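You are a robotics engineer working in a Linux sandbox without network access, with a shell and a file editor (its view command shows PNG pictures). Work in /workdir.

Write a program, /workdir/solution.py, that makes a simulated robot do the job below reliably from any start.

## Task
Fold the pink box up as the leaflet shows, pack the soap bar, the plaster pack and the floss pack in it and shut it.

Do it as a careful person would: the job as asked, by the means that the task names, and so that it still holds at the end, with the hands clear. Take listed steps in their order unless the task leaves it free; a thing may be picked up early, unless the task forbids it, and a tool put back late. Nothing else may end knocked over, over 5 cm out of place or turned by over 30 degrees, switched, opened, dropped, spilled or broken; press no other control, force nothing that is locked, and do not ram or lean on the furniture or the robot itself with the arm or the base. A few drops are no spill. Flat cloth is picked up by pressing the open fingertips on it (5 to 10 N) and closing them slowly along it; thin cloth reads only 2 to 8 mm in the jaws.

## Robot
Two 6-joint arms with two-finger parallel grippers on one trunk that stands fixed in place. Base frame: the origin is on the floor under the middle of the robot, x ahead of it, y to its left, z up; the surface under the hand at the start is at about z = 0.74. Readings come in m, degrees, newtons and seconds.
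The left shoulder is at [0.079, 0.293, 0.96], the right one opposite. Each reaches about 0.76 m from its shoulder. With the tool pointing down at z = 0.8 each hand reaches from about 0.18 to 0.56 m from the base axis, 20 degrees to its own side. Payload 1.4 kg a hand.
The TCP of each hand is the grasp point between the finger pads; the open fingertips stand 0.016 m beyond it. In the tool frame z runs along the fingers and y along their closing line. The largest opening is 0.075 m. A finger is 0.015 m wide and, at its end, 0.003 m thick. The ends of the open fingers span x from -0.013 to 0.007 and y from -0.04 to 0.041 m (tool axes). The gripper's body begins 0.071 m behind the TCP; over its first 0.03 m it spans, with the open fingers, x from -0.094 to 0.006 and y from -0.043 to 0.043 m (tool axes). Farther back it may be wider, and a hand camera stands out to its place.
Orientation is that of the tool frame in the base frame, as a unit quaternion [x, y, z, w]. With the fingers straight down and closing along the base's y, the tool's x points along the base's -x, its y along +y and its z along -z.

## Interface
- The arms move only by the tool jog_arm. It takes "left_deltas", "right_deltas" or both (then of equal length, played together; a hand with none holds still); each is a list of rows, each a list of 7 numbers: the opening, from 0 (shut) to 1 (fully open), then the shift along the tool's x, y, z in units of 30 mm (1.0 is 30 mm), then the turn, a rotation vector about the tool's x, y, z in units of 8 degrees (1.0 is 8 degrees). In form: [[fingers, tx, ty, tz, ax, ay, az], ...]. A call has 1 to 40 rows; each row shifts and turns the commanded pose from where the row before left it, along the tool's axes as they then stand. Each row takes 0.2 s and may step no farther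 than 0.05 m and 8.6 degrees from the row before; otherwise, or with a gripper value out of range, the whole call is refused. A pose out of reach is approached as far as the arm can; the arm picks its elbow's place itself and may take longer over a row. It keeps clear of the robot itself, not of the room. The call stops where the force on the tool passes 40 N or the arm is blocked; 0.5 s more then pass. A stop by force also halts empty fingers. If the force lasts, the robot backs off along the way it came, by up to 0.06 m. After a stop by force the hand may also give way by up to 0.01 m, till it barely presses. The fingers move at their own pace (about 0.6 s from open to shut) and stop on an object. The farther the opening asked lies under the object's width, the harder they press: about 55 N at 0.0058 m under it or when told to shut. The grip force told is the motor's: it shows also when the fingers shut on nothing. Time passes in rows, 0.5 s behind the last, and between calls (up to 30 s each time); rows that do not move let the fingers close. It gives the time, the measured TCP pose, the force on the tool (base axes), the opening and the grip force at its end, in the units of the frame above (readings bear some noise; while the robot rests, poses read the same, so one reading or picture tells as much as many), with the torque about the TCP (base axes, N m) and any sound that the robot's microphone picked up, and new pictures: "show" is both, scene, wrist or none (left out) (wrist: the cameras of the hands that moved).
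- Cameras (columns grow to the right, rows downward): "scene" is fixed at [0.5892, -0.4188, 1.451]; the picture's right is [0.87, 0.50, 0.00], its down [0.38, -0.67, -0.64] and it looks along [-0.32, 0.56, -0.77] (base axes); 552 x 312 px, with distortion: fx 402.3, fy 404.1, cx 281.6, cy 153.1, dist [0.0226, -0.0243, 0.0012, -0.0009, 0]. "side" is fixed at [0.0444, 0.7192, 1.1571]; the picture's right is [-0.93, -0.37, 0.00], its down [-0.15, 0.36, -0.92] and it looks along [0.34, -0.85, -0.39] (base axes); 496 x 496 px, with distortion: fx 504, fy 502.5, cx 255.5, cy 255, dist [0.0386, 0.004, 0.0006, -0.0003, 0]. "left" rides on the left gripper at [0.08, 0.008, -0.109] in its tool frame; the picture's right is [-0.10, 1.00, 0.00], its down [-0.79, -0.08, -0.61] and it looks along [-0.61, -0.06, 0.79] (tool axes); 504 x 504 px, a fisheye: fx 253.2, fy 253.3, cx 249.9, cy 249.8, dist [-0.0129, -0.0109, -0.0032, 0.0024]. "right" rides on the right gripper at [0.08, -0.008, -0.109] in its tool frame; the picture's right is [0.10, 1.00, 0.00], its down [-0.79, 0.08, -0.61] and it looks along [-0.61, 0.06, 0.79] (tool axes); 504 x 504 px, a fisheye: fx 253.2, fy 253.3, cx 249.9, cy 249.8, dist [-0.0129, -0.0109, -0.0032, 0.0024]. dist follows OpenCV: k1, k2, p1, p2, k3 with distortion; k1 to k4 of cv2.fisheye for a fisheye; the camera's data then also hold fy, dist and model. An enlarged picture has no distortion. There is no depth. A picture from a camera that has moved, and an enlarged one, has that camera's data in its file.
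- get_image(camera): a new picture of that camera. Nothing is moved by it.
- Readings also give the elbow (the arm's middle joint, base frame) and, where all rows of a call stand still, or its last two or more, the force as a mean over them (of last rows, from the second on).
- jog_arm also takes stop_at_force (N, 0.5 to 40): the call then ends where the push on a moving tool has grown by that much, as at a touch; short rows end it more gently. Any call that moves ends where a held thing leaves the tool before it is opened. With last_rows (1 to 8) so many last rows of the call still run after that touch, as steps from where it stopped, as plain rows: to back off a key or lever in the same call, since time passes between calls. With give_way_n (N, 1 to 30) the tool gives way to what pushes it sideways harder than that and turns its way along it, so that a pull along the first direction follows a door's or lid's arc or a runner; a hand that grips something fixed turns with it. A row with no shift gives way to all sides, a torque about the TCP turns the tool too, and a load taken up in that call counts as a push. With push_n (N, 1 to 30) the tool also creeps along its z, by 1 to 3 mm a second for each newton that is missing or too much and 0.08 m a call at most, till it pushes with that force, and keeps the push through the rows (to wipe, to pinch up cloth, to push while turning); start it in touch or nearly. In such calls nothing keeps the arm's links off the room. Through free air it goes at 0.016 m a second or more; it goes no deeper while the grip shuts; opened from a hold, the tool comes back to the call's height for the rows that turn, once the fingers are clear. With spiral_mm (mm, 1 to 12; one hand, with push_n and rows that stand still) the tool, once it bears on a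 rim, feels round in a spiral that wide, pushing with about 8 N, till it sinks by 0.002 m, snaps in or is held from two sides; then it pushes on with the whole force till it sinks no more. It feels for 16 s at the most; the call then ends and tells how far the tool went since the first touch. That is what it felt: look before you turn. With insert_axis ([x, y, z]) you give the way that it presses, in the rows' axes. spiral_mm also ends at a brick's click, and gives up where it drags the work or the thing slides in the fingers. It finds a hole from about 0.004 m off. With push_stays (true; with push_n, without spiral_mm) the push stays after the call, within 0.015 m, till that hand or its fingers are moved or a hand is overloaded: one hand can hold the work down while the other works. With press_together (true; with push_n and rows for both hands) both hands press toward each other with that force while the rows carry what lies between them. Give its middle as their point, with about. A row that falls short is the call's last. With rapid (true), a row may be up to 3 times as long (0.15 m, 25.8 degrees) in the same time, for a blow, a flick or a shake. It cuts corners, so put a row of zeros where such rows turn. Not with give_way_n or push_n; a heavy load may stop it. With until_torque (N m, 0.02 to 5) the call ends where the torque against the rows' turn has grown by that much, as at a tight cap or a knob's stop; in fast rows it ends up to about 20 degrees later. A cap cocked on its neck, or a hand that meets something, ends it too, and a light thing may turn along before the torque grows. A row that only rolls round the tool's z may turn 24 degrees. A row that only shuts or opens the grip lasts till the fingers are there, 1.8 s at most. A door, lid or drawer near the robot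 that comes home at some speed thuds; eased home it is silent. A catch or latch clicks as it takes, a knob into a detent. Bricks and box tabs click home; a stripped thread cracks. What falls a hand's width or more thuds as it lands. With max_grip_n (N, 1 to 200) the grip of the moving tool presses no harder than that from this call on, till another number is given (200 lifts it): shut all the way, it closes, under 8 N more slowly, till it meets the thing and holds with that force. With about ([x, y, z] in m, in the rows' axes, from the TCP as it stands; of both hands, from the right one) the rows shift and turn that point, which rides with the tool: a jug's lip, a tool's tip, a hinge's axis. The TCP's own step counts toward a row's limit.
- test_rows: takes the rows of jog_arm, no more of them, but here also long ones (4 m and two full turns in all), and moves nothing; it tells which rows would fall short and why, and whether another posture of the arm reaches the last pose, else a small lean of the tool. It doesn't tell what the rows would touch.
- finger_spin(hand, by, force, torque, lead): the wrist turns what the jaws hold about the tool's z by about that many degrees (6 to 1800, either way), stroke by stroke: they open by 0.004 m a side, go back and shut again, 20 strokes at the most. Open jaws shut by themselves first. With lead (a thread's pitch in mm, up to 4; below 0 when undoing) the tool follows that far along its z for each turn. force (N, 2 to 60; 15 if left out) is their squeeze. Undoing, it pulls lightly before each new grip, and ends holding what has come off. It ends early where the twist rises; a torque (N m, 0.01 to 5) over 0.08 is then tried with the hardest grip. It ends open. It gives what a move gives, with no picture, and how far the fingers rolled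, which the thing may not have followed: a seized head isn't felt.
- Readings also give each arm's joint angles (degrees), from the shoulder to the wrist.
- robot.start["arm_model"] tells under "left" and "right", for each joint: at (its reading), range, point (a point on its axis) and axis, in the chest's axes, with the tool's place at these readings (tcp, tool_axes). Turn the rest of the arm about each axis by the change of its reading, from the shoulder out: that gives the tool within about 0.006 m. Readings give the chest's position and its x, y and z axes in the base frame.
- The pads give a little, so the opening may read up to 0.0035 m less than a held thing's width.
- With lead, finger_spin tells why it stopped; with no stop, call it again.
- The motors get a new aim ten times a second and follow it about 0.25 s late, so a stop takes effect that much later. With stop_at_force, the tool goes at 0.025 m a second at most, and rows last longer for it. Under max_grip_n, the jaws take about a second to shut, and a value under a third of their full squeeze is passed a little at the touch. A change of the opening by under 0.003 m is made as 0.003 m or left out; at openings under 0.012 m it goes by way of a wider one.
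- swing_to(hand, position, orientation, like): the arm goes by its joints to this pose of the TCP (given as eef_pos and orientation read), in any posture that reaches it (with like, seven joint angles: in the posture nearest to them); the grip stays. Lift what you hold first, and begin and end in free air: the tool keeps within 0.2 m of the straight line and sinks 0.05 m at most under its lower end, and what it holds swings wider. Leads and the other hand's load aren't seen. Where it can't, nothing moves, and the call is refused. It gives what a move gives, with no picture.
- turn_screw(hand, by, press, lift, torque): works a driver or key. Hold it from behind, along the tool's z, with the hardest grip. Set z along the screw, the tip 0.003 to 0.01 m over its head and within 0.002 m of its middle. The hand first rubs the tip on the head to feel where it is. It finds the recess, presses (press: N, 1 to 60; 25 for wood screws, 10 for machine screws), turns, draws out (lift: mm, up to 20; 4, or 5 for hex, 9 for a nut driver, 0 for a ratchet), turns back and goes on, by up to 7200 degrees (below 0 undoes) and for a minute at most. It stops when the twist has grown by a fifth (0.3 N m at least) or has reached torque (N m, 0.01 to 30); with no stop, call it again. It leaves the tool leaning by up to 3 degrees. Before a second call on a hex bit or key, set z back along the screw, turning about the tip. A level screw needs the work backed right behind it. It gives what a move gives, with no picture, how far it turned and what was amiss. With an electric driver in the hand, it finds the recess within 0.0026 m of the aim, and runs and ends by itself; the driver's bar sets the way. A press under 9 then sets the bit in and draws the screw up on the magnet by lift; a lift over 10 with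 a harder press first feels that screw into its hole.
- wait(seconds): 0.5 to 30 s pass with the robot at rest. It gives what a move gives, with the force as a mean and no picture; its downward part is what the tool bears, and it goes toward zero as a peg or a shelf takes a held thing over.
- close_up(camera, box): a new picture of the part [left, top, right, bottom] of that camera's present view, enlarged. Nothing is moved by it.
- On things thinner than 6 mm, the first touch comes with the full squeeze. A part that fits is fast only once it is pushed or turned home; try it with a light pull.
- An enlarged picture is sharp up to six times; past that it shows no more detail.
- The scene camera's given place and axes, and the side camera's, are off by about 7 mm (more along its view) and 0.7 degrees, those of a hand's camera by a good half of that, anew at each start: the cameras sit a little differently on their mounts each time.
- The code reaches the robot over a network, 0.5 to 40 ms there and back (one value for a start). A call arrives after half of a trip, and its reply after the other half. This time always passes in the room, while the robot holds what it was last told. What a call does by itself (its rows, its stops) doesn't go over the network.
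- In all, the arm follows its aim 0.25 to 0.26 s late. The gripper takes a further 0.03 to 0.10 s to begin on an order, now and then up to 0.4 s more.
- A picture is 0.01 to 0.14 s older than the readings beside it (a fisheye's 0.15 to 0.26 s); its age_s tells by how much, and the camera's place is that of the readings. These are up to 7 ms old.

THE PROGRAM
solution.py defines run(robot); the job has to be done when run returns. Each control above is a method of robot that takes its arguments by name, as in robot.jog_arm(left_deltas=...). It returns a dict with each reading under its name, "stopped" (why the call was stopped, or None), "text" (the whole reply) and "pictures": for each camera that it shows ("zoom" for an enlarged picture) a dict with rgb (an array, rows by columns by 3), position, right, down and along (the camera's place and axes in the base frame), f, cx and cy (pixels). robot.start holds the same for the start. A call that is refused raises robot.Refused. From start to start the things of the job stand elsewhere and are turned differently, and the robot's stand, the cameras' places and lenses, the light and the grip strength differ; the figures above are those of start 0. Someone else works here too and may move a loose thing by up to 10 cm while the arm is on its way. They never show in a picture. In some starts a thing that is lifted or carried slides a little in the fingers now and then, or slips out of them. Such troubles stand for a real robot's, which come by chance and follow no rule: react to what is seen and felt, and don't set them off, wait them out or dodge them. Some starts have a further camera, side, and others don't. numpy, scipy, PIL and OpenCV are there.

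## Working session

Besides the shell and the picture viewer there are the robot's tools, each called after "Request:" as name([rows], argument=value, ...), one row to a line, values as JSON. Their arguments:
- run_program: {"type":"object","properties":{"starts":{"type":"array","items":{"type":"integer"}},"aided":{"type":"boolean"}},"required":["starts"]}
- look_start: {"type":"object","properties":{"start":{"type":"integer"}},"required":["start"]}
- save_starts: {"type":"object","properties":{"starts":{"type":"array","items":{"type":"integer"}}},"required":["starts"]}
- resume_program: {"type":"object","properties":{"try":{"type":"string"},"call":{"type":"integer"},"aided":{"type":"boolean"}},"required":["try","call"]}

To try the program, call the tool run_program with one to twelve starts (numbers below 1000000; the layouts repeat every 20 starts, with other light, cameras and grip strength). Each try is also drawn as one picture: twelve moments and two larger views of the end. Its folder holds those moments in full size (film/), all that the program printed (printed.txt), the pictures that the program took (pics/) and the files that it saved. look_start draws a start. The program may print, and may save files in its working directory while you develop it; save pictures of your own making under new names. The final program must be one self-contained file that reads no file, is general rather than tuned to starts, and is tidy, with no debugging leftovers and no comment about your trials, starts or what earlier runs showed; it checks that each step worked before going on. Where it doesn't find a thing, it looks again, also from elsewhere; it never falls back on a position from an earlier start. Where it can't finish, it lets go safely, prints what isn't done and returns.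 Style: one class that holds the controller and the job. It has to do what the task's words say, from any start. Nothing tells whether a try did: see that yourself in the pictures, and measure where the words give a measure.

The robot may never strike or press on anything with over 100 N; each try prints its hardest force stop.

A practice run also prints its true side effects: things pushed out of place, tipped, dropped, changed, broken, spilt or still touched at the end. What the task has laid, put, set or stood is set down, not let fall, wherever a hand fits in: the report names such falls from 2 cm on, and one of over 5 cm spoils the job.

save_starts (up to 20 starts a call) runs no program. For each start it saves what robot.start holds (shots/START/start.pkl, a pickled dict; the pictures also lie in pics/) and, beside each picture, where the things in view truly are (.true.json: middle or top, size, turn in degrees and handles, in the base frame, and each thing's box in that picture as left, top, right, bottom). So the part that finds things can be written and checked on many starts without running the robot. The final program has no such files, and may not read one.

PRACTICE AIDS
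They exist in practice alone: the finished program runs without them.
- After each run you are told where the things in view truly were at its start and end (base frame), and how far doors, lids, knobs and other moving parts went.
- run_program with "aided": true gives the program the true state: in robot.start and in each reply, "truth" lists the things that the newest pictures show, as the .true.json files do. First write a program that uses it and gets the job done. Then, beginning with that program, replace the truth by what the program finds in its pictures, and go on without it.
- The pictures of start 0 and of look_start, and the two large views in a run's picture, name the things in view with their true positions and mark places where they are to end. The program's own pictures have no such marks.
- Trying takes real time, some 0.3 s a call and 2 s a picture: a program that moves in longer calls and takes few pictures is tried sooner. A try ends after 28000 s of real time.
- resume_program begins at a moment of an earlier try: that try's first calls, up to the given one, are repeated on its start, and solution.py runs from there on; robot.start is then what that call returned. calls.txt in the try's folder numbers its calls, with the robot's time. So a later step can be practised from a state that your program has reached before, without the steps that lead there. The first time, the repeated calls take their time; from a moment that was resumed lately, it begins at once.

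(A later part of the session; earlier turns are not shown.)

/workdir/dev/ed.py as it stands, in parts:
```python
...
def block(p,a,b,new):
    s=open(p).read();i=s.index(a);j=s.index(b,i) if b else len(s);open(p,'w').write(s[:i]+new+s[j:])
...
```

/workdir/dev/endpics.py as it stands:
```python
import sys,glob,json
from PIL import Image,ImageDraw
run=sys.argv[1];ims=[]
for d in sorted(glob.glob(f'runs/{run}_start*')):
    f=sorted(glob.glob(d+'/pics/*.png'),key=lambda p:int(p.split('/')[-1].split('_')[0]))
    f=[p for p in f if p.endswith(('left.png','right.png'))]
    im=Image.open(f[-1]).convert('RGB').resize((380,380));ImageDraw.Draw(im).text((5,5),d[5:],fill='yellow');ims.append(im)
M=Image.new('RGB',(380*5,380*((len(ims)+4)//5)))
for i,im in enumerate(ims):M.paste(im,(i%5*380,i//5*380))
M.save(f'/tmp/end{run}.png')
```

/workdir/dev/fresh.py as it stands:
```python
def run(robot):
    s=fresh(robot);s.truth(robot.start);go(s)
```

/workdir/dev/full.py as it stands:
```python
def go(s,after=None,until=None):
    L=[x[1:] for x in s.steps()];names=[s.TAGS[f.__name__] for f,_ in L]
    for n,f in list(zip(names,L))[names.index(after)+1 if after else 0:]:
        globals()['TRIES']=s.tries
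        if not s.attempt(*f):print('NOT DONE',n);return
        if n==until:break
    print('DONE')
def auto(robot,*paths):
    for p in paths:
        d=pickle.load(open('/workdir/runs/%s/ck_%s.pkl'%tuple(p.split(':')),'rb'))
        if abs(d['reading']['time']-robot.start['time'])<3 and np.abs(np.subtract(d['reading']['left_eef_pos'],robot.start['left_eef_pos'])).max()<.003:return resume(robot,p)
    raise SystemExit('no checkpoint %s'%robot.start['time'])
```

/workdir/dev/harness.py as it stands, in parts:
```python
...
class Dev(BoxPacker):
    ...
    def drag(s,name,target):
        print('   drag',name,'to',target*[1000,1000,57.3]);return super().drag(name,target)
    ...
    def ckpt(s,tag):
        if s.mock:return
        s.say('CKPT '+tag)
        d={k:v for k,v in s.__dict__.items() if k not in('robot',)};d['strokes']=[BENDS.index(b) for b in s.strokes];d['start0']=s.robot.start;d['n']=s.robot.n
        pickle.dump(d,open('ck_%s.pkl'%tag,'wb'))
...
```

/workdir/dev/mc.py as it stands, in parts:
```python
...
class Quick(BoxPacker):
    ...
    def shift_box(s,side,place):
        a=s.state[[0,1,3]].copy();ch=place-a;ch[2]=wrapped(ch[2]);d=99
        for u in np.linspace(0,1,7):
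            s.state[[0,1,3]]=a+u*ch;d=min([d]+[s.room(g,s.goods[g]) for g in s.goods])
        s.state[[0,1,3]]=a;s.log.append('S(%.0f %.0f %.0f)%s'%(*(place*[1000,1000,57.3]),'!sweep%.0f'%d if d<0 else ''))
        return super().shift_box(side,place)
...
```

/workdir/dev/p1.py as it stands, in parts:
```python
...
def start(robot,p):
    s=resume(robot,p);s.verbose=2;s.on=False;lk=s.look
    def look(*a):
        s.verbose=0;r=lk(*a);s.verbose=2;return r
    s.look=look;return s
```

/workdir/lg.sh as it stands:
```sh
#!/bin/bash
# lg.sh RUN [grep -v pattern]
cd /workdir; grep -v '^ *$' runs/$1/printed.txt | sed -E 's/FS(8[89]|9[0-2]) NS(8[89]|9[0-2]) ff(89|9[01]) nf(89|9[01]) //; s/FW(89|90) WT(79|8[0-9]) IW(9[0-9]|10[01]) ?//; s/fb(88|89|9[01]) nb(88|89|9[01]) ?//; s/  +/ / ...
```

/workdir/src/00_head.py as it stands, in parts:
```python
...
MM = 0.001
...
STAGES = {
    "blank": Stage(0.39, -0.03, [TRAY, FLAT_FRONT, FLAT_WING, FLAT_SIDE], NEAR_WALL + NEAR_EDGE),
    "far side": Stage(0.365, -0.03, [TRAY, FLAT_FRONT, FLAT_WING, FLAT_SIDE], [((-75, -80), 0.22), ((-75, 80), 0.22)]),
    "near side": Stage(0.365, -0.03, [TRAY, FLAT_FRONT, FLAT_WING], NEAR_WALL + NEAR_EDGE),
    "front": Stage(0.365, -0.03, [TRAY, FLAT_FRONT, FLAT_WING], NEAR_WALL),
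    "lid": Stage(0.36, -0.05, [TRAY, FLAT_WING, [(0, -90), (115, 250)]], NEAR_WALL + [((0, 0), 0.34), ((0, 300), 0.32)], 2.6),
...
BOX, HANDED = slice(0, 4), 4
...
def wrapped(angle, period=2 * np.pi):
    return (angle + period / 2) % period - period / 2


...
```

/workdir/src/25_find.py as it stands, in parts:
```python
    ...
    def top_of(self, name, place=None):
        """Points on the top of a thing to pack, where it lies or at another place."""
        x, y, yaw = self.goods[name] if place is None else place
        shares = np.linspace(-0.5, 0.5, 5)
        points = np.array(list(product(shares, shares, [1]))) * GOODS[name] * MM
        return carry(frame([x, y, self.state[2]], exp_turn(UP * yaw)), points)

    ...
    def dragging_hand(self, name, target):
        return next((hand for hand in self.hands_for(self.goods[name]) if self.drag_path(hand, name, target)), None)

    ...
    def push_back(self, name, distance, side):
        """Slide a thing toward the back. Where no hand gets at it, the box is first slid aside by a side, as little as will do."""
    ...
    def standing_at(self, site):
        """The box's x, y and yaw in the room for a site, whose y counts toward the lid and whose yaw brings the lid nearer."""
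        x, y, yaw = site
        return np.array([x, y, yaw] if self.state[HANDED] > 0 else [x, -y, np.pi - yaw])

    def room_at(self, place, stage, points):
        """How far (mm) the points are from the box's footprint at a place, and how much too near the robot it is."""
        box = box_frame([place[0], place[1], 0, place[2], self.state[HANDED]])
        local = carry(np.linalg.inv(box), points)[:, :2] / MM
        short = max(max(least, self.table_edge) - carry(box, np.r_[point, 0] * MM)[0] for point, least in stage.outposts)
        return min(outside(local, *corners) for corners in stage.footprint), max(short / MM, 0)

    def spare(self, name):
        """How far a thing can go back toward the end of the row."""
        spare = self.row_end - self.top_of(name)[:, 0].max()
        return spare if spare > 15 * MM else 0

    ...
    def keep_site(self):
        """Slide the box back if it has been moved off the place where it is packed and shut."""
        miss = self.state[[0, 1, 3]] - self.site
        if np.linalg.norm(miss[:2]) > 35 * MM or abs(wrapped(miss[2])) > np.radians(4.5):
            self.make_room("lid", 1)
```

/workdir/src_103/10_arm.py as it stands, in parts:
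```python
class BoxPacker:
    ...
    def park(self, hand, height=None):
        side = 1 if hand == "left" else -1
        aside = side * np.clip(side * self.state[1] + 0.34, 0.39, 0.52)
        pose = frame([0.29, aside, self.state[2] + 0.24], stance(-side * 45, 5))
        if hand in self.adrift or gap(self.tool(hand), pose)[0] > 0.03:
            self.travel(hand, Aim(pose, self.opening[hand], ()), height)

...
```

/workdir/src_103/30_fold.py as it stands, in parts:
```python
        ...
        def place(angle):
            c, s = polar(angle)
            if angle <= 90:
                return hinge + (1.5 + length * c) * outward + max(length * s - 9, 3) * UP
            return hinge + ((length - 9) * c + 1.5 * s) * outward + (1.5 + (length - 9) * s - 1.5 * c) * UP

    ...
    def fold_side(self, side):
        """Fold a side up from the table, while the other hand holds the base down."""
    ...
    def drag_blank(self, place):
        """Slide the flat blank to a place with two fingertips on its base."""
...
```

```bash
cd /workdir && export OMP_NUM_THREADS=1 && (NOV=1 LIM=100 python3 dev/mc.py 0 10 > /tmp/nomA1.txt & NOV=1 LIM=100 python3 dev/mc.py 10 20 > /tmp/nomA2.txt; wait) && cat > /tmp/e2.py <<'EOF'
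exec(open('dev/ed.py').read())
block(F,'    def make_room(self, name, side):','    def keep_site(self):','''    def site_cost(self, place, stage):
        """How badly a place suits the box for a stage of the work, once the things have gone back to the end of their row."""
        lined_up = np.vstack([self.top_of(good) + self.spare(good) * X for good in self.goods] + [np.full((1, 3), 9.0)])
        room, short = self.room_at(place, stage, lined_up)
        miss = place - self.standing_at((stage.x, stage.y, stage.swing * (place[0] - 0.32)))
        miss[2] = wrapped(miss[2])
        return np.square([*(miss / (0.02, 0.025, 0.03 if stage.swing else 0.09)), max(14 - room, 0) / 4, short / 2]).sum()

    def make_room(self, name, side):
        """Slide the box by a side (0: flat) to where a stage of the work has room, and first push back what lies in the way."""
        stage = STAGES[name]
        yaws = np.radians(np.arange(0, 15) if stage.swing else np.arange(-8, 11, 2))
        sites = list(product(stage.x + np.arange(-0.05, 0.061, 0.005), stage.y + np.arange(-0.03, 0.031, 0.015), yaws))
        for _ in range(10):
            self.site = min(map(self.standing_at, sites), key=lambda place: self.site_cost(place, stage))
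            rooms = {good: self.room_at(self.site, stage, self.top_of(good))[0] for good in self.goods if self.spare(good)}
            good = next((good for good, room in rooms.items() if room < 8), None)
            if good is None:
                break
            self.push_back(good, min(self.spare(good), (25 - rooms[good]) * MM), side)
        for _ in range(2):
            if self.site_cost(self.state[[0, 1, 3]], stage) > self.site_cost(self.site, stage) + 3:
                self.park(self.shift_box(side, self.site) if side else self.drag_blank(self.site))

''')
EOF
cat dev/ed.py; python3 /tmp/e2.py; sed -n '/def site_cost/,$p' src/25_find.py; (NOV=1 LIM=100 python3 dev/mc.py 0 10 > /tmp/nomB1.txt & NOV=1 LIM=100 python3 dev/mc.py 10 20 > /tmp/nomB2.txt; wait); diff <(cat /tmp/nomA?.txt | sed 's/ [0-9]*s / /') <(cat /tmp/nomB?.txt| sed 's/ [0-9]*s / /'); python3 dev/mc.py 227; grep -n "self.site" src/*.py
```

```text
def sub(p,a,b,n=1):
    s=open(p).read();assert s.count(a)>=1,(p,a);assert n is None or s.count(a)==n,(p,a,s.count(a));open(p,'w').write(s.replace(a,b))
def block(p,a,b,new):
    s=open(p).read();i=s.index(a);j=s.index(b,i) if b else len(s);open(p,'w').write(s[:i]+new+s[j:])
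H,A,S,F,O,L,P,J=['/workdir/src/'+n for n in '00_head.py 10_arm.py 20_see.py 25_find.py 30_fold.py 40_lid.py 45_pack.py 50_job.py'.split()]
    def site_cost(self, place, stage):
        """How badly a place suits the box for a stage of the work, once the things have gone back to the end of their row."""
        lined_up = np.vstack([self.top_of(good) + self.spare(good) * X for good in self.goods] + [np.full((1, 3), 9.0)])
        room, short = self.room_at(place, stage, lined_up)
        miss = place - self.standing_at((stage.x, stage.y, stage.swing * (place[0] - 0.32)))
        miss[2] = wrapped(miss[2])
        return np.square([*(miss / (0.02, 0.025, 0.03 if stage.swing else 0.09)), max(14 - room, 0) / 4, short / 2]).sum()

    def make_room(self, name, side):
        """Slide the box by a side (0: flat) to where a stage of the work has room, and first push back what lies in the way."""
        stage = STAGES[name]
        yaws = np.radians(np.arange(0, 15) if stage.swing else np.arange(-8, 11, 2))
        sites = list(product(stage.x + np.arange(-0.05, 0.061, 0.005), stage.y + np.arange(-0.03, 0.031, 0.015), yaws))
        for _ in range(10):
            self.site = min(map(self.standing_at, sites), key=lambda place: self.site_cost(place, stage))
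            rooms = {good: self.room_at(self.site, stage, self.top_of(good))[0] for good in self.goods if self.spare(good)}
            good = next((good for good, room in rooms.items() if room < 8), None)
            if good is None:
                break
            self.push_back(good, min(self.spare(good), (25 - rooms[good]) * MM), side)
        for _ in range(2):
            if self.site_cost(self.state[[0, 1, 3]], stage) > self.site_cost(self.site, stage) + 3:
                self.park(self.shift_box(side, self.site) if side else self.drag_blank(self.site))

    def keep_site(self):
        """Slide the box back if it has been moved off the place where it is packed and shut."""
        miss = self.state[[0, 1, 3]] - self.site
        if np.linalg.norm(miss[:2]) > 35 * MM or abs(wrapped(miss[2])) > np.radians(4.5):
            self.make_room("lid", 1)
18c18
< 17 ok Dfl(21 0 0) S(365 -15 4) S(350 -50 5)
---
> 17 ok Dfl(21 0 0) S(360 -15 4) S(350 -50 5)
227 ok 4s MOVED fl [22, 47] to [477, -131] S(350 0 0) !near side room -2 S(335 -30 0) S(340 -20 1)
src/10_arm.py:17:        self.table_edge, self.row_end, self.site = None, None, None
src/25_find.py:284:            self.site = min(map(self.standing_at, sites), key=lambda place: self.site_cost(place, stage))
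src/25_find.py:285:            rooms = {good: self.room_at(self.site, stage, self.top_of(good))[0] for good in self.goods if self.spare(good)}
src/25_find.py:291:            if self.site_cost(self.state[[0, 1, 3]], stage) > self.site_cost(self.site, stage) + 3:
src/25_find.py:292:                self.park(self.shift_box(side, self.site) if side else self.drag_blank(self.site))
src/25_find.py:296:        miss = self.state[[0, 1, 3]] - self.site
```

```bash
cd /workdir && cat mk.sh mk20.sh; awk 'length>140{print FILENAME": "FNR}' src/*.py; ./mk.sh dev/full.py dev/fresh.py
```

```text
#!/bin/bash
cd /workdir
if [ -n "$1" ]; then cat src/*.py dev/harness.py "$@" dev/tail.py > solution.py; else cat src/*.py > solution.py; fi
python3 -c "import solution"
#!/bin/bash
cd /workdir; ./mk.sh dev/m.py && (python3 mock.py $1 0 1 2 3 4 5 6 7 8 9 > /tmp/m1.txt 2>&1 & python3 mock.py $1 10 11 12 13 14 15 16 17 18 19 > /tmp/m2.txt 2>&1; wait); cat /tmp/m1.txt /tmp/m2.txt | grep -v "^   shift\|^   drag" | sed "s/  near:.*//; s/   shift to.*//; s/   drag .*//" | grep -v '^FAILED\|^$' | tr -d '\n' | sed 's/start /\n/g; s/  */ /g' | cut -c1-330
```

Request:
run_program(starts=[221], aided=true)

```text
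start 221: the program ran to its end; ended at 1164 s after 730 calls; force stops 1, the hardest at 40 N; side effects: none; picture: runs/105_start221/film.png
truly, at the start (base frame, m): pink box middle [0.3, 0.032, 0.741], turned 161.0 degrees; soap bar middle [0.501, 0.209, 0.75], turned -96.0 degrees; pink box inside top [0.299, 0.03, 0.743], turned 161.0 degrees; plaster pack middle [0.493, -0.046, 0.749], turned -54.0 degrees; floss pack middle [0.444, -0.157, 0.749], turned -81.0 degrees; thread guard middle [0.323, -0.473, 0.756], turned 0.0 degrees; pink box inner wall middle [0.352, 0.185, 0.741], turned to 0.0 degrees (shut 90.0, open 0.0); pink box wall top middle [0.343, 0.159, 0.741], turned to -0.0 degrees (shut 90.0, open 0.0); thread guard middle [0.237, -0.473, 0.762], turned 0.0 degrees; pink box front wall middle [0.334, 0.132, 0.741], turned to -0.0 degrees (shut 90.0, open 0.0); spare wheel middle [0.44, -0.495, 0.752], turned 0.0 degrees; guard board middle [0.28, -0.43, 0.752], turned -90.0 degrees; thread guard middle [0.323, -0.387, 0.756], turned 0.0 degrees; pink box right front ear middle [0.229, 0.169, 0.741], turned to -0.0 degrees (shut 90.0, open 0.0); thread guard middle [0.237, -0.387, 0.762], turned 0.0 degrees; pink box left front ear middle [0.439, 0.098, 0.741], turned to -0.0 degrees (shut 90.0, open 0.0)
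truly, at the end (base frame, m): pink box middle [0.341, 0.071, 0.741], turned 177.0 degrees; soap bar middle [0.334, 0.036, 0.753], turned -4.0 degrees; pink box inside top [0.341, 0.069, 0.743], turned 177.0 degrees; plaster pack middle [0.308, 0.099, 0.752], turned -3.0 degrees; floss pack middle [0.381, 0.094, 0.752], turned 177.0 degrees; thread guard middle [0.323, -0.387, 0.756], turned 0.0 degrees; thread guard middle [0.237, -0.387, 0.762], turned 0.0 degrees; guard board middle [0.28, -0.43, 0.752], turned -90.0 degrees; thread guard middle [0.323, -0.473, 0.756], turned 0.0 degrees; thread guard middle [0.237, -0.473, 0.762], turned 0.0 degrees; spare wheel middle [0.44, -0.37, 0.752], turned 0.0 degrees; spare wheel middle [0.44, -0.495, 0.752], turned 0.0 degrees; pink box wall top middle [0.346, 0.149, 0.791], turned to 79.8 degrees (shut 90.0, open 0.0); pink box right front ear middle [0.289, 0.152, 0.766], turned to 89.6 degrees (shut 90.0, open 0.0); pink box front wall middle [0.346, 0.152, 0.766], turned to 89.5 degrees (shut 90.0, open 0.0); teal t-shirt middle [0.395, 0.663, 0.762], its own corners (two of the hem, then the upper outer ends) [[0.339, 0.617, 0.756], [0.342, 0.649, 0.741], [0.398, 0.634, 0.741], [0.341, 0.766, 0.741]], the middle of its top edge [0.429, 0.678, 0.744], 23% lying open
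truly, parts that move: pink box inner wall turns from 90 (shut) to 0 (open) degrees: 0 at the start, -0.1 to 125.7 on the way, 99.3 at the end; pink box wall top turns from 90 (shut) to 0 (open) degrees: -0 at the start, -0.3 to 81.5 on the way, 79.8 at the end; pink box front wall turns from 90 (shut) to 0 (open) degrees: -0 at the start, -0.1 to 90.6 on the way, 89.5 at the end; pink box right front ear turns from 90 (shut) to 0 (open) degrees: -0 at the start, -4.3 to 162.9 on the way, 89.6 at the end; pink box left front ear turns from 90 (shut) to 0 (open) degrees: -0 at the start, -1.9 to 161.9 on the way, 89.6 at the end; pink box lid flap turns from 90 (shut) to 0 (open) degrees: 0 at the start, -10.3 to 107.6 on the way, 84.8 at the end; pink box left lid wing turns from 90 (shut) to 0 (open) degrees: 0 at the start, -0.5 to 155.9 on the way, 91.1 at the end; pink box left side turns from 90 (shut) to 0 (open) degrees: -0 at the start, -0 to 135.3 on the way, 90.6 at the end
```

```bash
cd /workdir && cp final_103.py solution.py; W=170 ./lg.sh 105_start221 | grep -iE "mishap|CKPT|drag|shift|stop|done|packed|LID " | head -40; python3 dev/endpics.py 105; python3 dev/endpics.py 104
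```

```text
101.3 #64 CKPT cal: box(300 32 161.0 t0) 
168.7 #99 let_go: L[99.4 -52. 13.4] w36.7 g0 F[1 0 1] box(296 31 162.0 t0) FS13 stopped in row 5 (left hand): the held thing left the tool; the commanded pose is now the 
205.3 #122 let_go: L[108.3 -51.8 18.6] w38.6 g4 F[-1 1 4] box(294 30 161.0 t0) FS48 stopped in row 6 (left hand): the held thing left the tool; the commanded pose is now 
 drag floss pack to [500.9 -155. -80. ]
 drag floss pack to [502.6 -228.9 -84. ]
 shift to [355. 45. 176.]
315.7 #196 shifted: box(357 44 175.0 t0) FS79 ff-1 fb-1
362.7 #221 pinch_lift: L[-113. -58.5 8. ] w54.9 g0 F[1 -1 0] box(361 43 175.0 t0) FS79 NS11 ff-1 fb-1 stopped in row 5 (left hand): the force on the tool passed its limit
396.5 #243 let_go: L[-106.2 -53.6 17.6] w36.7 g0 F[-2 1 0] box(369 40 174.0 t0) FS79 NS19 ff-1 fb-1 stopped in row 4 (left hand): the held thing left the tool; the comman
445.0 #276 CKPT sides: box(371 41 174.0 t0) FS78 NS80 ff-1 nf-1 fb-1 nb-1
 shift to [350. 30. 176.]
462.3 #289 shifted: box(353 31 176.0 t0) FS79 NS80 ff-1 nf-1 fb-1 nb-1
570.7 #354 CKPT ears: box(352 32 176.0 t0) FS79 NS80 ff92 nf93 fb95 nb92
697.7 #438 roll_front: L[-60.1 -70.7 32.3] w26.2 g6 F[0 1 0] box(358 35 176.0 t1) FS85 NS92 ff90 nf93 fb95 nb92 FW90 WT23 IW120 stopped in row 1 (left hand): the held thi
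699.6 #439 roll_front: L[-59.6 -71.9 31.7] w22.8 g4 F[0 0 0] box(359 34 176.0 t0) FS86 NS92 ff90 nf93 fb95 nb92 FW90 WT23 IW125 stopped in row 4 (left hand): the held thi
702.0 #440 roll_front: L[-59.6 -72.9 31.6] w19.9 g6 F[1 1 0] box(359 34 176.0 t0) FS87 NS92 ff90 nf92 fb95 nb92 FW90 WT28 IW126 stopped in row 5 (left hand): the held thi
709.0 #446 insist: L[-56.6 -75.4 27.4] w14.8 g5 F[0 0 0] box(359 33 176.0 t1) fb95 nb92 FW90 WT44 IW124 stopped in row 3 (left hand): the held thing left the tool; the co
717.4 #451 insist: L[-57. -76.4 25.5] w8.4 g55 F[-2 0 1] box(358 30 176.0 t1) fb95 nb92 FW90 WT60 IW119 stopped in row 1 (left hand): the held thing left the tool; the co
728.5 #457 insist: L[-58.3 -76.7 26.9] w9.3 g4 F[0 0 0] box(356 30 175.0 t1) fb95 nb92 FW90 WT66 IW114 stopped in row 5 (left hand): the held thing left the tool; the com
742.0 #466 CKPT front: box(357 29 175.0 t0) fb95 nb92 
 shift to [340. 80. 176.]
767.9 #487 shifted: box(341 75 175.0 t0) fb95 nb92 
834.6 #519 CKPT back: box(340 76 175.0 t0) fb95 nb94 BW91 LID14 FL1
1000.0 #631 CKPT lid: box(341 72 177.0 t0) fb95 nb92 BW37 LID4 fw92 nw91 FL62
1090.4 #689 CKPT packed: box(342 71 177.0 t0) fb95 nb92 BW37 LID4 fw92 nw91 FL62
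1164.4 #730 CKPT end: box(341 71 177.0 t0) fb95 nb92 BW37 LID95 fw91 nw90 FL85
DONE
```

View /tmp/end105.png

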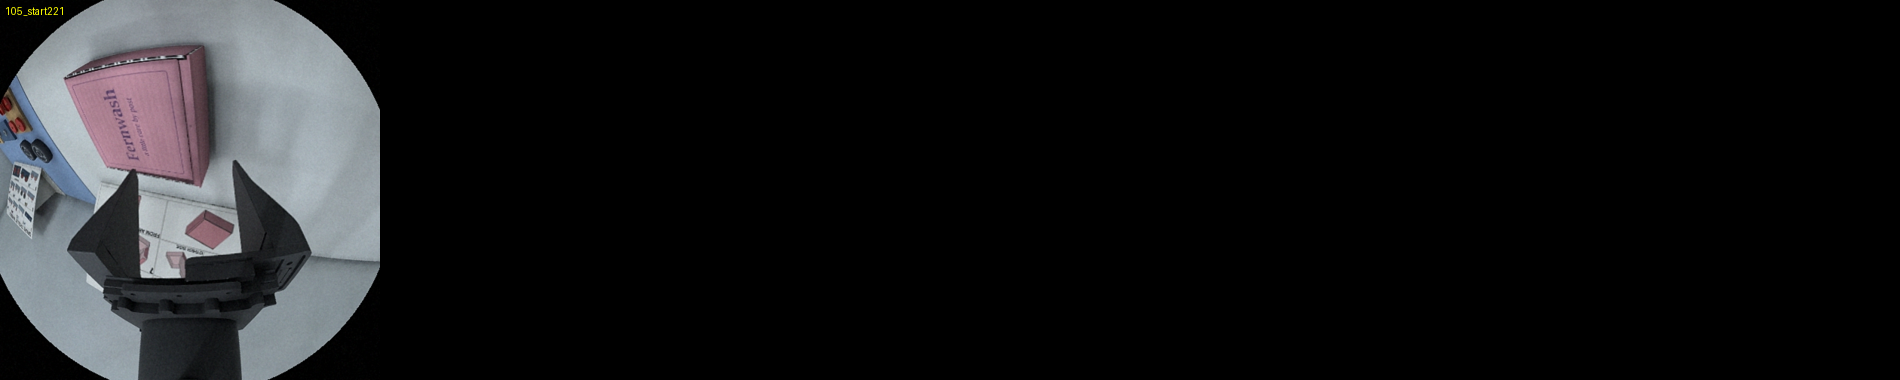

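View /tmp/end104.png

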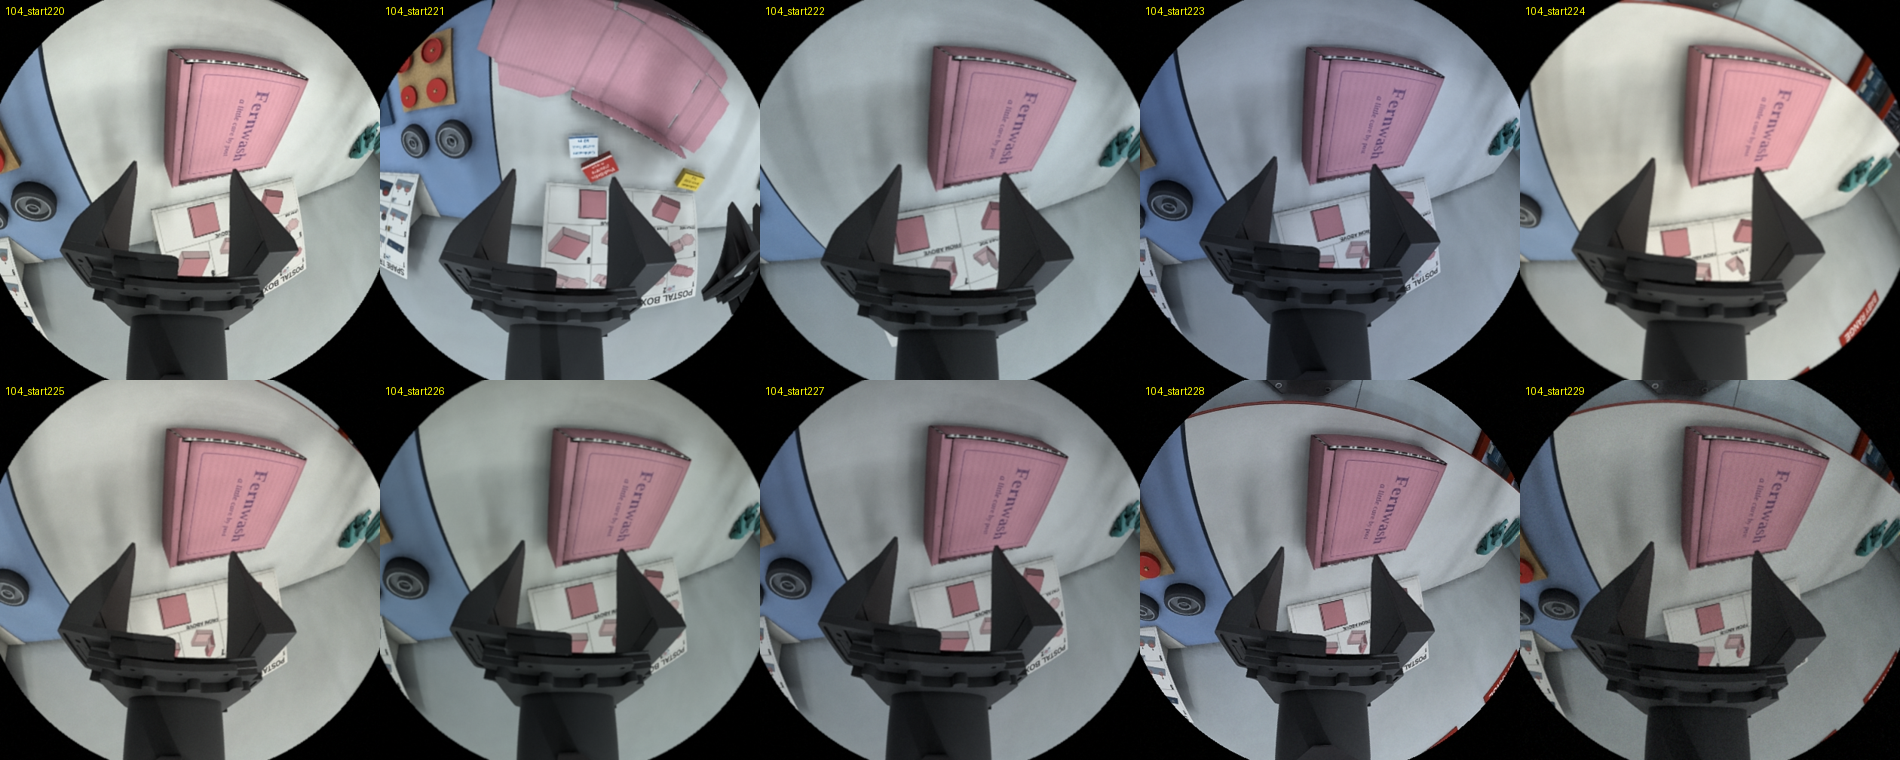

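```bash
cd /workdir && cat dev/harness.py | cut -c1-220 | head -90; cat dev/full.py | cut -c1-220; cat dev/a1.py dev/fresh.py dev/tail.py; ls runs | tail -8
```

```text
import pickle, time, inspect
np.set_printoptions(precision=1, suppress=True, linewidth=190)
SHORT={'far side':'FS','near side':'NS','far front ear':'ff','near front ear':'nf','far back ear':'fb','near back ear':'nb','front wall':'FW','wall top':'WT','inner wall':'IW','back wall':'BW','lid':'LID','far wing':'fw'
def truth_name(k,handed):
    f,n=('right','left') if handed>0 else ('left','right')
    return k.replace('far',f).replace('near ',n+' ').replace('wing','lid wing').replace('flap','lid flap')
class Dev(BoxPacker):
    misses=[];tries=5;verbose=1;cheat=False;finger=0;clicks=0;adrift=set()
    def truth(s,r=None):
        d=s.__dict__.setdefault('known',{})
        d.update({t['name'].replace('pink box ',''):t for t in (r or s.reading).get('truth',[])});return d
    def true_shape(s):
        t=s.truth();b=t.get('pink box');sh=s.state[:SHAPE].copy()
        if b is None or s.mock:return sh
        sh[:2]=b['centre'][:2];sh[3]=np.radians(b['yaw'])
        for k in SHORT:
            n=truth_name(k,sh[HANDED])
            if n in t:sh[FOLD[k]]=np.radians(t[n]['now'])
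        return sh
    @property
    def mock(s): return type(s.robot.r).__name__=='Mock'
    def say(s,tag,*hands):
        if s.mock:return
        t=s.truth();b=t.get('pink box');o='%5.1f #%d %s:'%(s.reading['time'],s.robot.n,tag)
        for h in hands:o+=' %s%s w%.1f g%.0f F%s'%(h[0].upper(),s.fingertip(h,s.finger),s.width(h),s.reading[h+'_grip_force'],np.round(s.reading[h+'_force']).astype(int))
        if b:
            sh=s.true_shape();o+=' box(%.0f %.0f %.1f t%.0f)'%(sh[0]*1000,sh[1]*1000,b['yaw'],b['tilt'])
            o+=' '+' '.join('%s%.0f'%(SHORT[k],np.degrees(sh[FOLD[k]])) for k in SHORT if abs(sh[FOLD[k]])>0.015)
        ex=[l for l in s.reading['text'].split('\n') if not l.startswith(('left_','right_','chest','time','stops so','left joints','right joints','truth'))]
        print(o,*[e[:200] for e in ex])
    def box_from_truth(s):
        t=s.truth(s.robot.start)['pink box'];s.state[:5]=t['centre'][0],t['centre'][1],0.74,np.radians(t['yaw']),np.sign(np.cos(np.radians(t['yaw'])))
    def caller(s):
        own={n for n in dir(Dev) if n in Dev.__dict__}|{'move','move_both','jog','travel','settle','ease','follow','trace'}
        for f in inspect.stack(0)[2:]:
            if f.function not in own and not f.function.startswith('<'):return f.function
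    def jog(s,steps,**k):
        if s.mock:s.robot.r.tag=s.caller()
        q0={h:s.read_joints(h) for h in steps};r=super().jog(steps,**k)
        if not s.mock:
            with open('jogs.pkl','ab') as f:pickle.dump(dict(n=s.robot.n,who=s.caller(),ok=r,q0=q0,steps=steps,reading={k:v for k,v in s.reading.items() if k not in('pictures','text','truth')}),f)
        if s.verbose>1 or not r or 'heard' in s.reading:s.say(s.caller(),*steps)
        return r
    split=False
    def move(s,hand,aims,*a,**k):
        if not s.split:return super().move(hand,aims,*a,**k)
        return all([super(Dev,s).move(hand,[aim],*a,**k) for aim in aims])
    def inspect(s,hand,name,degrees,*a):
        if s.mock:return s.expect(name,degrees,3)
        return super().inspect(hand,name,degrees,*a)
    def wait(s,t):
        super().wait(t)
        if t>2 and s.caller() in('bend','raise_back'):s.say('held',s.hand_at(1))
    def bend(s,hand,b):
        if not s.mock:
            o=next(x for x in BENDS if x.top==b.top)
            print('   slant %s %d->%d room'%(b.panel,o.slant,b.slant),[round(s.joint_room(hand,s.reach(hand,s.on_raised(x,b.top).pose,20),20),1) for x in(o,b)],'box',s.state[[0,1,3]]*[1000,1000,57.3])
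        super().bend(hand,b);s.say('bent '+b.panel)
    def fit_view(s,name,view):
        if s.mock:return 0
        b=inspect.stack(0)[1].function=='bend'
        if b:
            s.truth(s.robot.get_image(camera='scene'));N=('back wall','lid','near wing','far wing','flap');a0=np.array([s.angle(n) for n in N]);t0=s.fingertip(name)
        r=super().fit_view(name,view);s.misses.append(round(r*1000))
        if b:
            sh=s.true_shape();print('   bendfit #%d m%d'%(s.robot.n,r*1000),'before',a0,'after',np.array([s.angle(n) for n in N]),'true',np.degrees([sh[FOLD[n]] for n in N]),'tip',s.fingertip(name)-t0)
        return r
    def look(s,name,view=None):
        if s.mock:return View(s.robot.start['pictures'][name],np.eye(4))
        view=view or BoxPacker.view(s,name);s.misses=[]
        before={k:(v.copy() if hasattr(v,'copy') else v) for k,v in s.__dict__.items() if k in('state','covariance','joints','slack')}
        t0=s.tool(name)
        try:return super().look(name,view)
        finally:
            sh=s.true_shape();d=s.state[:SHAPE]-sh;d[3]=(d[3]+np.pi)%(2*np.pi)-np.pi
            pickle.dump(dict(before,name=name,picture=view.picture,true=sh,after=s.state.copy(),reading={k:v for k,v in s.reading.items() if k not in('pictures','text')},model=s.model,chest=s.chest,mount=s.mount),open('l
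            if s.verbose:print('   look #%d %s %s: m%s err%s %.1f'%(s.robot.n,name,s.caller(),s.misses,d[:3]*1000,np.degrees(d[3])),*['%s%+.0f'%(SHORT[k],np.degrees(d[FOLD[k]])) for k in SHORT if abs(d[FOLD[k]])>0.035],'
    TAGS=dict(set_up='cal',fold_sides='sides',fold_ears='ears',fold_front='front',fold_lid='lid',raise_back='back',pack='packed',shut='end')
    def attempt(s,step,*a):
        class W:
            def __eq__(w,o):return step==o
            def __ne__(w,o):return step!=o
            def __call__(w):
                try:step()
                except Exception as e:
                    import traceback;s.say('MISHAP %s %s'%(type(e).__name__,[x.name for x in traceback.extract_tb(e.__traceback__)][1:]));raise
        r=super().attempt(W(),*a)
        if step.__name__ in('set_up','pack','shut') and r and not s.mock:print(s.goods_err(GOODS))
        if r:s.ckpt(s.TAGS[step.__name__])
def go(s,after=None,until=None):
    L=[x[1:] for x in s.steps()];names=[s.TAGS[f.__name__] for f,_ in L]
    for n,f in list(zip(names,L))[names.index(after)+1 if after else 0:]:
        globals()['TRIES']=s.tries
        if not s.attempt(*f):print('NOT DONE',n);return
        if n==until:break
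    print('DONE')
def auto(robot,*paths):
    for p in paths:
        d=pickle.load(open('/workdir/runs/%s/ck_%s.pkl'%tuple(p.split(':')),'rb'))
        if abs(d['reading']['time']-robot.start['time'])<3 and np.abs(np.subtract(d['reading']['left_eef_pos'],robot.start['left_eef_pos'])).max()<.003:return resume(robot,p)
    raise SystemExit('no checkpoint %s'%robot.start['time'])
def run(robot):
    s=auto(robot,'100_start213:back','100_start219:back');s.verbose=1;s.tries=2
    ch={1:-12,3:8,4:12,0:0,2:4} if s.state[0]>.39 else {1:-16,3:-4,4:-8,0:4,2:-4}
    s.slanted=lambda h,b:b._replace(slant=b.slant+ch[BENDS.index(b)])
    go(s,'back','lid')
def run(robot):
    s=fresh(robot);s.truth(robot.start);go(s)


_run=run
def run(robot):
    try: _run(robot)
    except Failed as e: print('FAILED',e)
    finally:
        if type(robot).__name__!='Mock': print(' '*2600)
104_start223
104_start224
104_start225
104_start226
104_start227
104_start228
104_start229
105_start221
```

```bash
cd /workdir && ls runs/100_start219/ck_* runs/105_start221/ck_*; sed -n '90,140p' dev/harness.py | cut -c1-200; cat > dev/a1.py <<'EOF'
def put(s,name,xy):
    for _ in range(4):
        if np.linalg.norm(s.goods[name][:2]-xy)>.009:s.park(s.drag(name,np.r_[xy,s.goods[name][2]]))
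    print('PUT',name,s.goods[name]*[1000,1000,57.3])
def run(robot):
    s=auto(robot,'105_start221:cal','105_start221:lid','100_start219:lid');s.verbose=0;s.tries=3
    if robot.start['time']<200:
        s.make_room('far side',0);s.fold_side(1);put(s,'floss pack',np.array([.444,-.09]));s.ckpt('arranged');go(s,'cal','sides')
    else:
        h=s.state[HANDED];name='soap bar' if h>0 else 'floss pack';home=s.state[[0,1,3]].copy()
        s.park(s.shift_box(1,home-[0,.12*h,0]));put(s,name,home[:2]+([.1,.21] if h>0 else [.105,-.2]));s.park(s.shift_box(1,home))
        print('touchable',s.dragging_hand(name,s.goods[name]));s.ckpt('arranged');go(s,'lid')
EOF
grep -n "def fold_sides" -A14 src/30_fold.py; ./mk.sh dev/full.py dev/a1.py
```

```text
runs/100_start219/ck_back.pkl
runs/100_start219/ck_cal.pkl
runs/100_start219/ck_ears.pkl
runs/100_start219/ck_end.pkl
runs/100_start219/ck_front.pkl
runs/100_start219/ck_lid.pkl
runs/100_start219/ck_packed.pkl
runs/100_start219/ck_sides.pkl
runs/105_start221/ck_back.pkl
runs/105_start221/ck_cal.pkl
runs/105_start221/ck_ears.pkl
runs/105_start221/ck_end.pkl
runs/105_start221/ck_front.pkl
runs/105_start221/ck_lid.pkl
runs/105_start221/ck_packed.pkl
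runs/105_start221/ck_sides.pkl
        if r:s.ckpt(s.TAGS[step.__name__])
        return r
    def try_blank(s,place,pictures):
        r=super().try_blank(place,pictures);print('   try_blank',place*[1000,1000,57.3],'->',s.state[[0,1,3]]*[1000,1000,57.3],'miss',round(r*1000));return r
    def find_box(s,creases):
        if s.mock:
            s.view=lambda n:View(s.robot.start['pictures'][n],np.eye(4));s.overlook()
            for h in HANDS:s.park(h,ALOFT)
            return 0
        V=[];v0=s.view;s.view=lambda n:V.append((n,v0(n))) or V[-1][1]
        before={k:(v.copy() if hasattr(v,'copy') else v) for k,v in s.__dict__.items() if k in('state','covariance','joints','slack','model','chest','mount')}
        try:r=super().find_box(creases)
        finally:del s.view
        s.truth(s.robot.get_image(camera='scene'))
        sh=s.true_shape();d=s.state[:SHAPE]-sh;pickle.dump(dict(before,V=[(n,v.picture) for n,v in V],true=sh),open('fbox_%03d.pkl'%s.robot.n,'wb'))
        print('   find_box #%d err%s %.1f'%(s.robot.n,d[:3]*1000,(np.degrees(d[3])+180)%360-180),*['%s%+.0f'%(SHORT[k],np.degrees(d[FOLD[k]])) for k in SHORT if abs(d[FOLD[k]])>0.035])
        return r
    def fold_side(s,side):
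        super().fold_side(side);s.say('creased %d'%side)
    def goods_err(s,names):
        t=s.truth();o=[]
        for g in names:
            p={**s.goods,**s.packed}[g]
            if g in t:o.append('%s(%.0f %.0f %.0f) true(%.0f %.0f %.0f %.0f t%d)'%(g[:4],p[0]*1000,p[1]*1000,np.degrees(p[2]),*np.array(t[g]['centre'])*1000,t[g]['yaw'],t[g]['tilt']))
        return ' '.join(o)
    def search_good(s,name,views,*a,**k):
        if not s.mock:pickle.dump(dict(v=[tuple(v) for v in views],name=name,a=a,state=s.state,goods=s.goods,T=s.truth()),open('view_%03d.pkl'%s.robot.n,'wb'))
        r=super().search_good(name,views,*a,**k);s.score=r[1];return r
    def sight(s,hand,name,*a):
        r=super().sight(hand,name,*a);print('   sight #%d %s %s sc%.2f %s'%(s.robot.n,s.caller(),r,s.score,s.goods_err([name])));return r
    def shift_box(s,side,place):
        print('   shift to',place*[1000,1000,57.3]);r=super().shift_box(side,place);s.say('shifted');return r
    def drag(s,name,target):
        print('   drag',name,'to',target*[1000,1000,57.3]);return super().drag(name,target)
    def zoom(s,cam,P,w):
        if s.mock:return
        P=carry(box_frame(s.state),np.array(P)*MM);p=s.robot.start['pictures'][cam]
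        c=s.camera(cam,p)[0];u=project(p,c,P);k=p['f']*w*MM/((P-c[:3,3])@c[:3,2])/2;H,W=p['rgb'].shape[:2];ky=k*H/W
        return s.robot.close_up(camera=cam,box=[int(max(0,u[0]-k)),int(max(0,u[1]-ky)),int(min(W,u[0]+k)),int(min(H,u[1]+ky))])
    def ckpt(s,tag):
        if s.mock:return
        s.say('CKPT '+tag)
        d={k:v for k,v in s.__dict__.items() if k not in('robot',)};d['strokes']=[BENDS.index(b) for b in s.strokes];d['start0']=s.robot.start;d['n']=s.robot.n
        pickle.dump(d,open('ck_%s.pkl'%tag,'wb'))
class Count:
    def __init__(s,r,n=0): s.r=r;s.n=n;s.start=r.start;s.Refused=r.Refused
    def __getattr__(s,k):
        def f(**kw):
            s.n+=1;return getattr(s.r,k)(**kw)
        return f
def fresh(robot,cls=None):
227:    def fold_sides(self):
228-        """Begin with the side that is within reach; the box is then slid by it to where the other is."""
229-        def first_side():
230-            return max((1, -1), key=lambda side: (self.angle(SIDE[side] + " side") > 10, side * (0.36 - self.state[0])))
231-
232-        name, edge = SIDE[first_side()] + " side", SIDE_EDGE * (first_side(), 1, 1)
233-        leans = [self.pinch_lean(self.hand_at(-1), name, edge + 15 * X, yaw, 70, 28) for yaw in (90, 100)]
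234-        if self.angle(name) < SIDE_LEAST and None in leans:
235-            self.make_room("blank", 0)
236-        first = first_side()
237-        self.fold_side(first)
238-        self.make_room(SIDE[-first] + " side", first)
239-        self.fold_side(-first)
240-
241-    def fold_ear(self, side, end):
```

```bash
cd /workdir && sed -i "s/s.make_room('far side',0);s.fold_side(1);/s.fold_side(1);/" dev/a1.py && ./mk.sh dev/full.py dev/a1.py
```

```text
(no output)
```

Request:
resume_program(try="105_start221", call=64, aided=true)

```text
start 221: the program ran to its end; ended at 466 s after 233 calls; force stops 1, the hardest at 40 N; side effects: none; picture: runs/106_start221/film.png
truly, at the start (base frame, m): pink box middle [0.3, 0.032, 0.741], turned 161.0 degrees; soap bar middle [0.501, 0.209, 0.75], turned -96.0 degrees; pink box inside top [0.299, 0.03, 0.743], turned 161.0 degrees; plaster pack middle [0.493, -0.046, 0.749], turned -54.0 degrees; floss pack middle [0.444, -0.157, 0.749], turned -81.0 degrees; thread guard middle [0.323, -0.473, 0.756], turned 0.0 degrees; pink box inner wall middle [0.352, 0.185, 0.741], turned to 0.0 degrees (shut 90.0, open 0.0); pink box wall top middle [0.343, 0.159, 0.741], turned to -0.0 degrees (shut 90.0, open 0.0); thread guard middle [0.237, -0.473, 0.762], turned 0.0 degrees; pink box front wall middle [0.334, 0.132, 0.741], turned to -0.0 degrees (shut 90.0, open 0.0); spare wheel middle [0.44, -0.495, 0.752], turned 0.0 degrees; guard board middle [0.28, -0.43, 0.752], turned -90.0 degrees; thread guard middle [0.323, -0.387, 0.756], turned 0.0 degrees; pink box right front ear middle [0.229, 0.169, 0.741], turned to -0.0 degrees (shut 90.0, open 0.0); thread guard middle [0.237, -0.387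, 0.762], turned 0.0 degrees; pink box left front ear middle [0.439, 0.098, 0.741], turned to -0.0 degrees (shut 90.0, open 0.0)
truly, at the end (base frame, m): pink box middle [0.369, -0.004, 0.742], turned 173.0 degrees; soap bar middle [0.501, 0.209, 0.75], turned -96.0 degrees; pink box inside top [0.369, -0.006, 0.743], turned 173.0 degrees; plaster pack middle [0.497, -0.048, 0.749], turned -53.0 degrees; floss pack middle [0.501, -0.141, 0.749], turned -76.0 degrees; pink box right front ear middle [0.29, 0.113, 0.765], turned to -1.2 degrees (shut 90.0, open 0.0); pink box right side middle [0.278, 0.006, 0.766], turned to 79.4 degrees (shut 90.0, open 0.0); pink box front wall middle [0.381, 0.101, 0.742], turned to 0.1 degrees (shut 90.0, open 0.0); pink box wall top middle [0.384, 0.129, 0.742], turned to -0.0 degrees (shut 90.0, open 0.0); pink box inner wall middle [0.388, 0.156, 0.742], turned to -0.0 degrees (shut 90.0, open 0.0); pink box right back ear middle [0.266, -0.099, 0.765], turned to -1.2 degrees (shut 90.0, open 0.0); pink box left front ear middle [0.473, 0.092, 0.765], turned to -1.2 degrees (shut 90.0, open 0.0); pink box left side middle [0.46, -0.015, 0.766], turned to 78.6 degrees (shut 90.0, open 0.0); pink box back wall middle [0.356, -0.11, 0.742], turned to 0.0 degrees (shut 90.0, open 0.0); thread guard middle [0.323, -0.387, 0.756], turned 0.0 degrees; thread guard middle [0.237, -0.387, 0.762], turned 0.0 degrees
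truly, parts that move: pink box inner wall turns from 90 (shut) to 0 (open) degrees: 0 at the start, 0 to 0 on the way, -0 at the end; pink box wall top turns from 90 (shut) to 0 (open) degrees: -0 at the start, -0 to -0 on the way, -0 at the end; pink box front wall turns from 90 (shut) to 0 (open) degrees: -0 at the start, -0 to 0.4 on the way, 0.1 at the end; pink box right front ear turns from 90 (shut) to 0 (open) degrees: -0 at the start, -3.5 to 0.1 on the way, -1.2 at the end; pink box left front ear turns from 90 (shut) to 0 (open) degrees: -0 at the start, -1.5 to -0 on the way, -1.2 at the end; pink box lid flap turns from 90 (shut) to 0 (open) degrees: 0 at the start, 0 to 0 on the way, 0 at the end; pink box left lid wing turns from 90 (shut) to 0 (open) degrees: 0 at the start, 0 to 0 on the way, 0 at the end; pink box left side turns from 90 (shut) to 0 (open) degrees: -0 at the start, -0 to 135 on the way, 78.6 at the end
```

Request:
resume_program(try="105_start221", call=631, aided=true)

```text
start 221: the program ran to its end; ended at 1367 s after 212 calls; force stops 1, the hardest at 40 N; side effects: none; picture: runs/107_start221/film.png
truly, at the start (base frame, m): pink box middle [0.3, 0.032, 0.741], turned 161.0 degrees; soap bar middle [0.501, 0.209, 0.75], turned -96.0 degrees; pink box inside top [0.299, 0.03, 0.743], turned 161.0 degrees; plaster pack middle [0.493, -0.046, 0.749], turned -54.0 degrees; floss pack middle [0.444, -0.157, 0.749], turned -81.0 degrees; thread guard middle [0.323, -0.473, 0.756], turned 0.0 degrees; pink box inner wall middle [0.352, 0.185, 0.741], turned to 0.0 degrees (shut 90.0, open 0.0); pink box wall top middle [0.343, 0.159, 0.741], turned to -0.0 degrees (shut 90.0, open 0.0); thread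 guard middle [0.237, -0.473, 0.762], turned 0.0 degrees; pink box front wall middle [0.334, 0.132, 0.741], turned to -0.0 degrees (shut 90.0, open 0.0); spare wheel middle [0.44, -0.495, 0.752], turned 0.0 degrees; guard board middle [0.28, -0.43, 0.752], turned -90.0 degrees; thread guard middle [0.323, -0.387, 0.756], turned 0.0 degrees; pink box right front ear middle [0.229, 0.169, 0.741], turned to -0.0 degrees (shut 90.0, open 0.0); thread guard middle [0.237, -0.387, 0.762], turned 0.0 degrees; pink box left front ear middle [0.439, 0.098, 0.741], turned to -0.0 degrees (shut 90.0, open 0.0)
truly, at the end (base frame, m): pink box middle [0.364, 0.052, 0.741], turned 173.0 degrees; soap bar middle [0.355, 0.018, 0.753], turned -7.0 degrees; plaster pack middle [0.331, 0.08, 0.752], turned -7.0 degrees; floss pack middle [0.403, 0.072, 0.752], turned 173.0 degrees; thread guard middle [0.323, -0.387, 0.756], turned 0.0 degrees; thread guard middle [0.237, -0.387, 0.762], turned 0.0 degrees; thread guard middle [0.323, -0.473, 0.756], turned 0.0 degrees; guard board middle [0.28, -0.43, 0.752], turned -90.0 degrees; thread guard middle [0.237, -0.473, 0.762], turned 0.0 degrees; spare wheel middle [0.44, -0.37, 0.752], turned 0.0 degrees; spare wheel middle [0.44, -0.495, 0.752], turned 0.0 degrees; pink box wall top middle [0.373, 0.13, 0.791], turned to 79.7 degrees (shut 90.0, open 0.0); pink box right front ear middle [0.316, 0.137, 0.766], turned to 89.6 degrees (shut 90.0, open 0.0); pink box front wall middle [0.373, 0.133, 0.766], turned to 89.5 degrees (shut 90.0, open 0.0); pink box inner wall middle [0.373, 0.126, 0.768], turned to 99.3 degrees (shut 90.0, open 0.0); pink box lid flap middle [0.372, 0.122, 0.764], turned to 84.9 degrees (shut 90.0, open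 0.0)
truly, parts that move: pink box inner wall turns from 90 (shut) to 0 (open) degrees: 0 at the start, -0.1 to 125.7 on the way, 99.3 at the end; pink box wall top turns from 90 (shut) to 0 (open) degrees: -0 at the start, -0.3 to 81.5 on the way, 79.7 at the end; pink box front wall turns from 90 (shut) to 0 (open) degrees: -0 at the start, -0.1 to 90.6 on the way, 89.5 at the end; pink box right front ear turns from 90 (shut) to 0 (open) degrees: -0 at the start, -4.3 to 162.9 on the way, 89.6 at the end; pink box left front ear turns from 90 (shut) to 0 (open) degrees: -0 at the start, -1.9 to 161.9 on the way, 89.6 at the end; pink box lid flap turns from 90 (shut) to 0 (open) degrees: 0 at the start, -10.3 to 109.7 on the way, 84.9 at the end; pink box left lid wing turns from 90 (shut) to 0 (open) degrees: 0 at the start, -0.5 to 155.9 on the way, 90.9 at the end; pink box left side turns from 90 (shut) to 0 (open) degrees: -0 at the start, -0 to 135.3 on the way, 91.5 at the end
```

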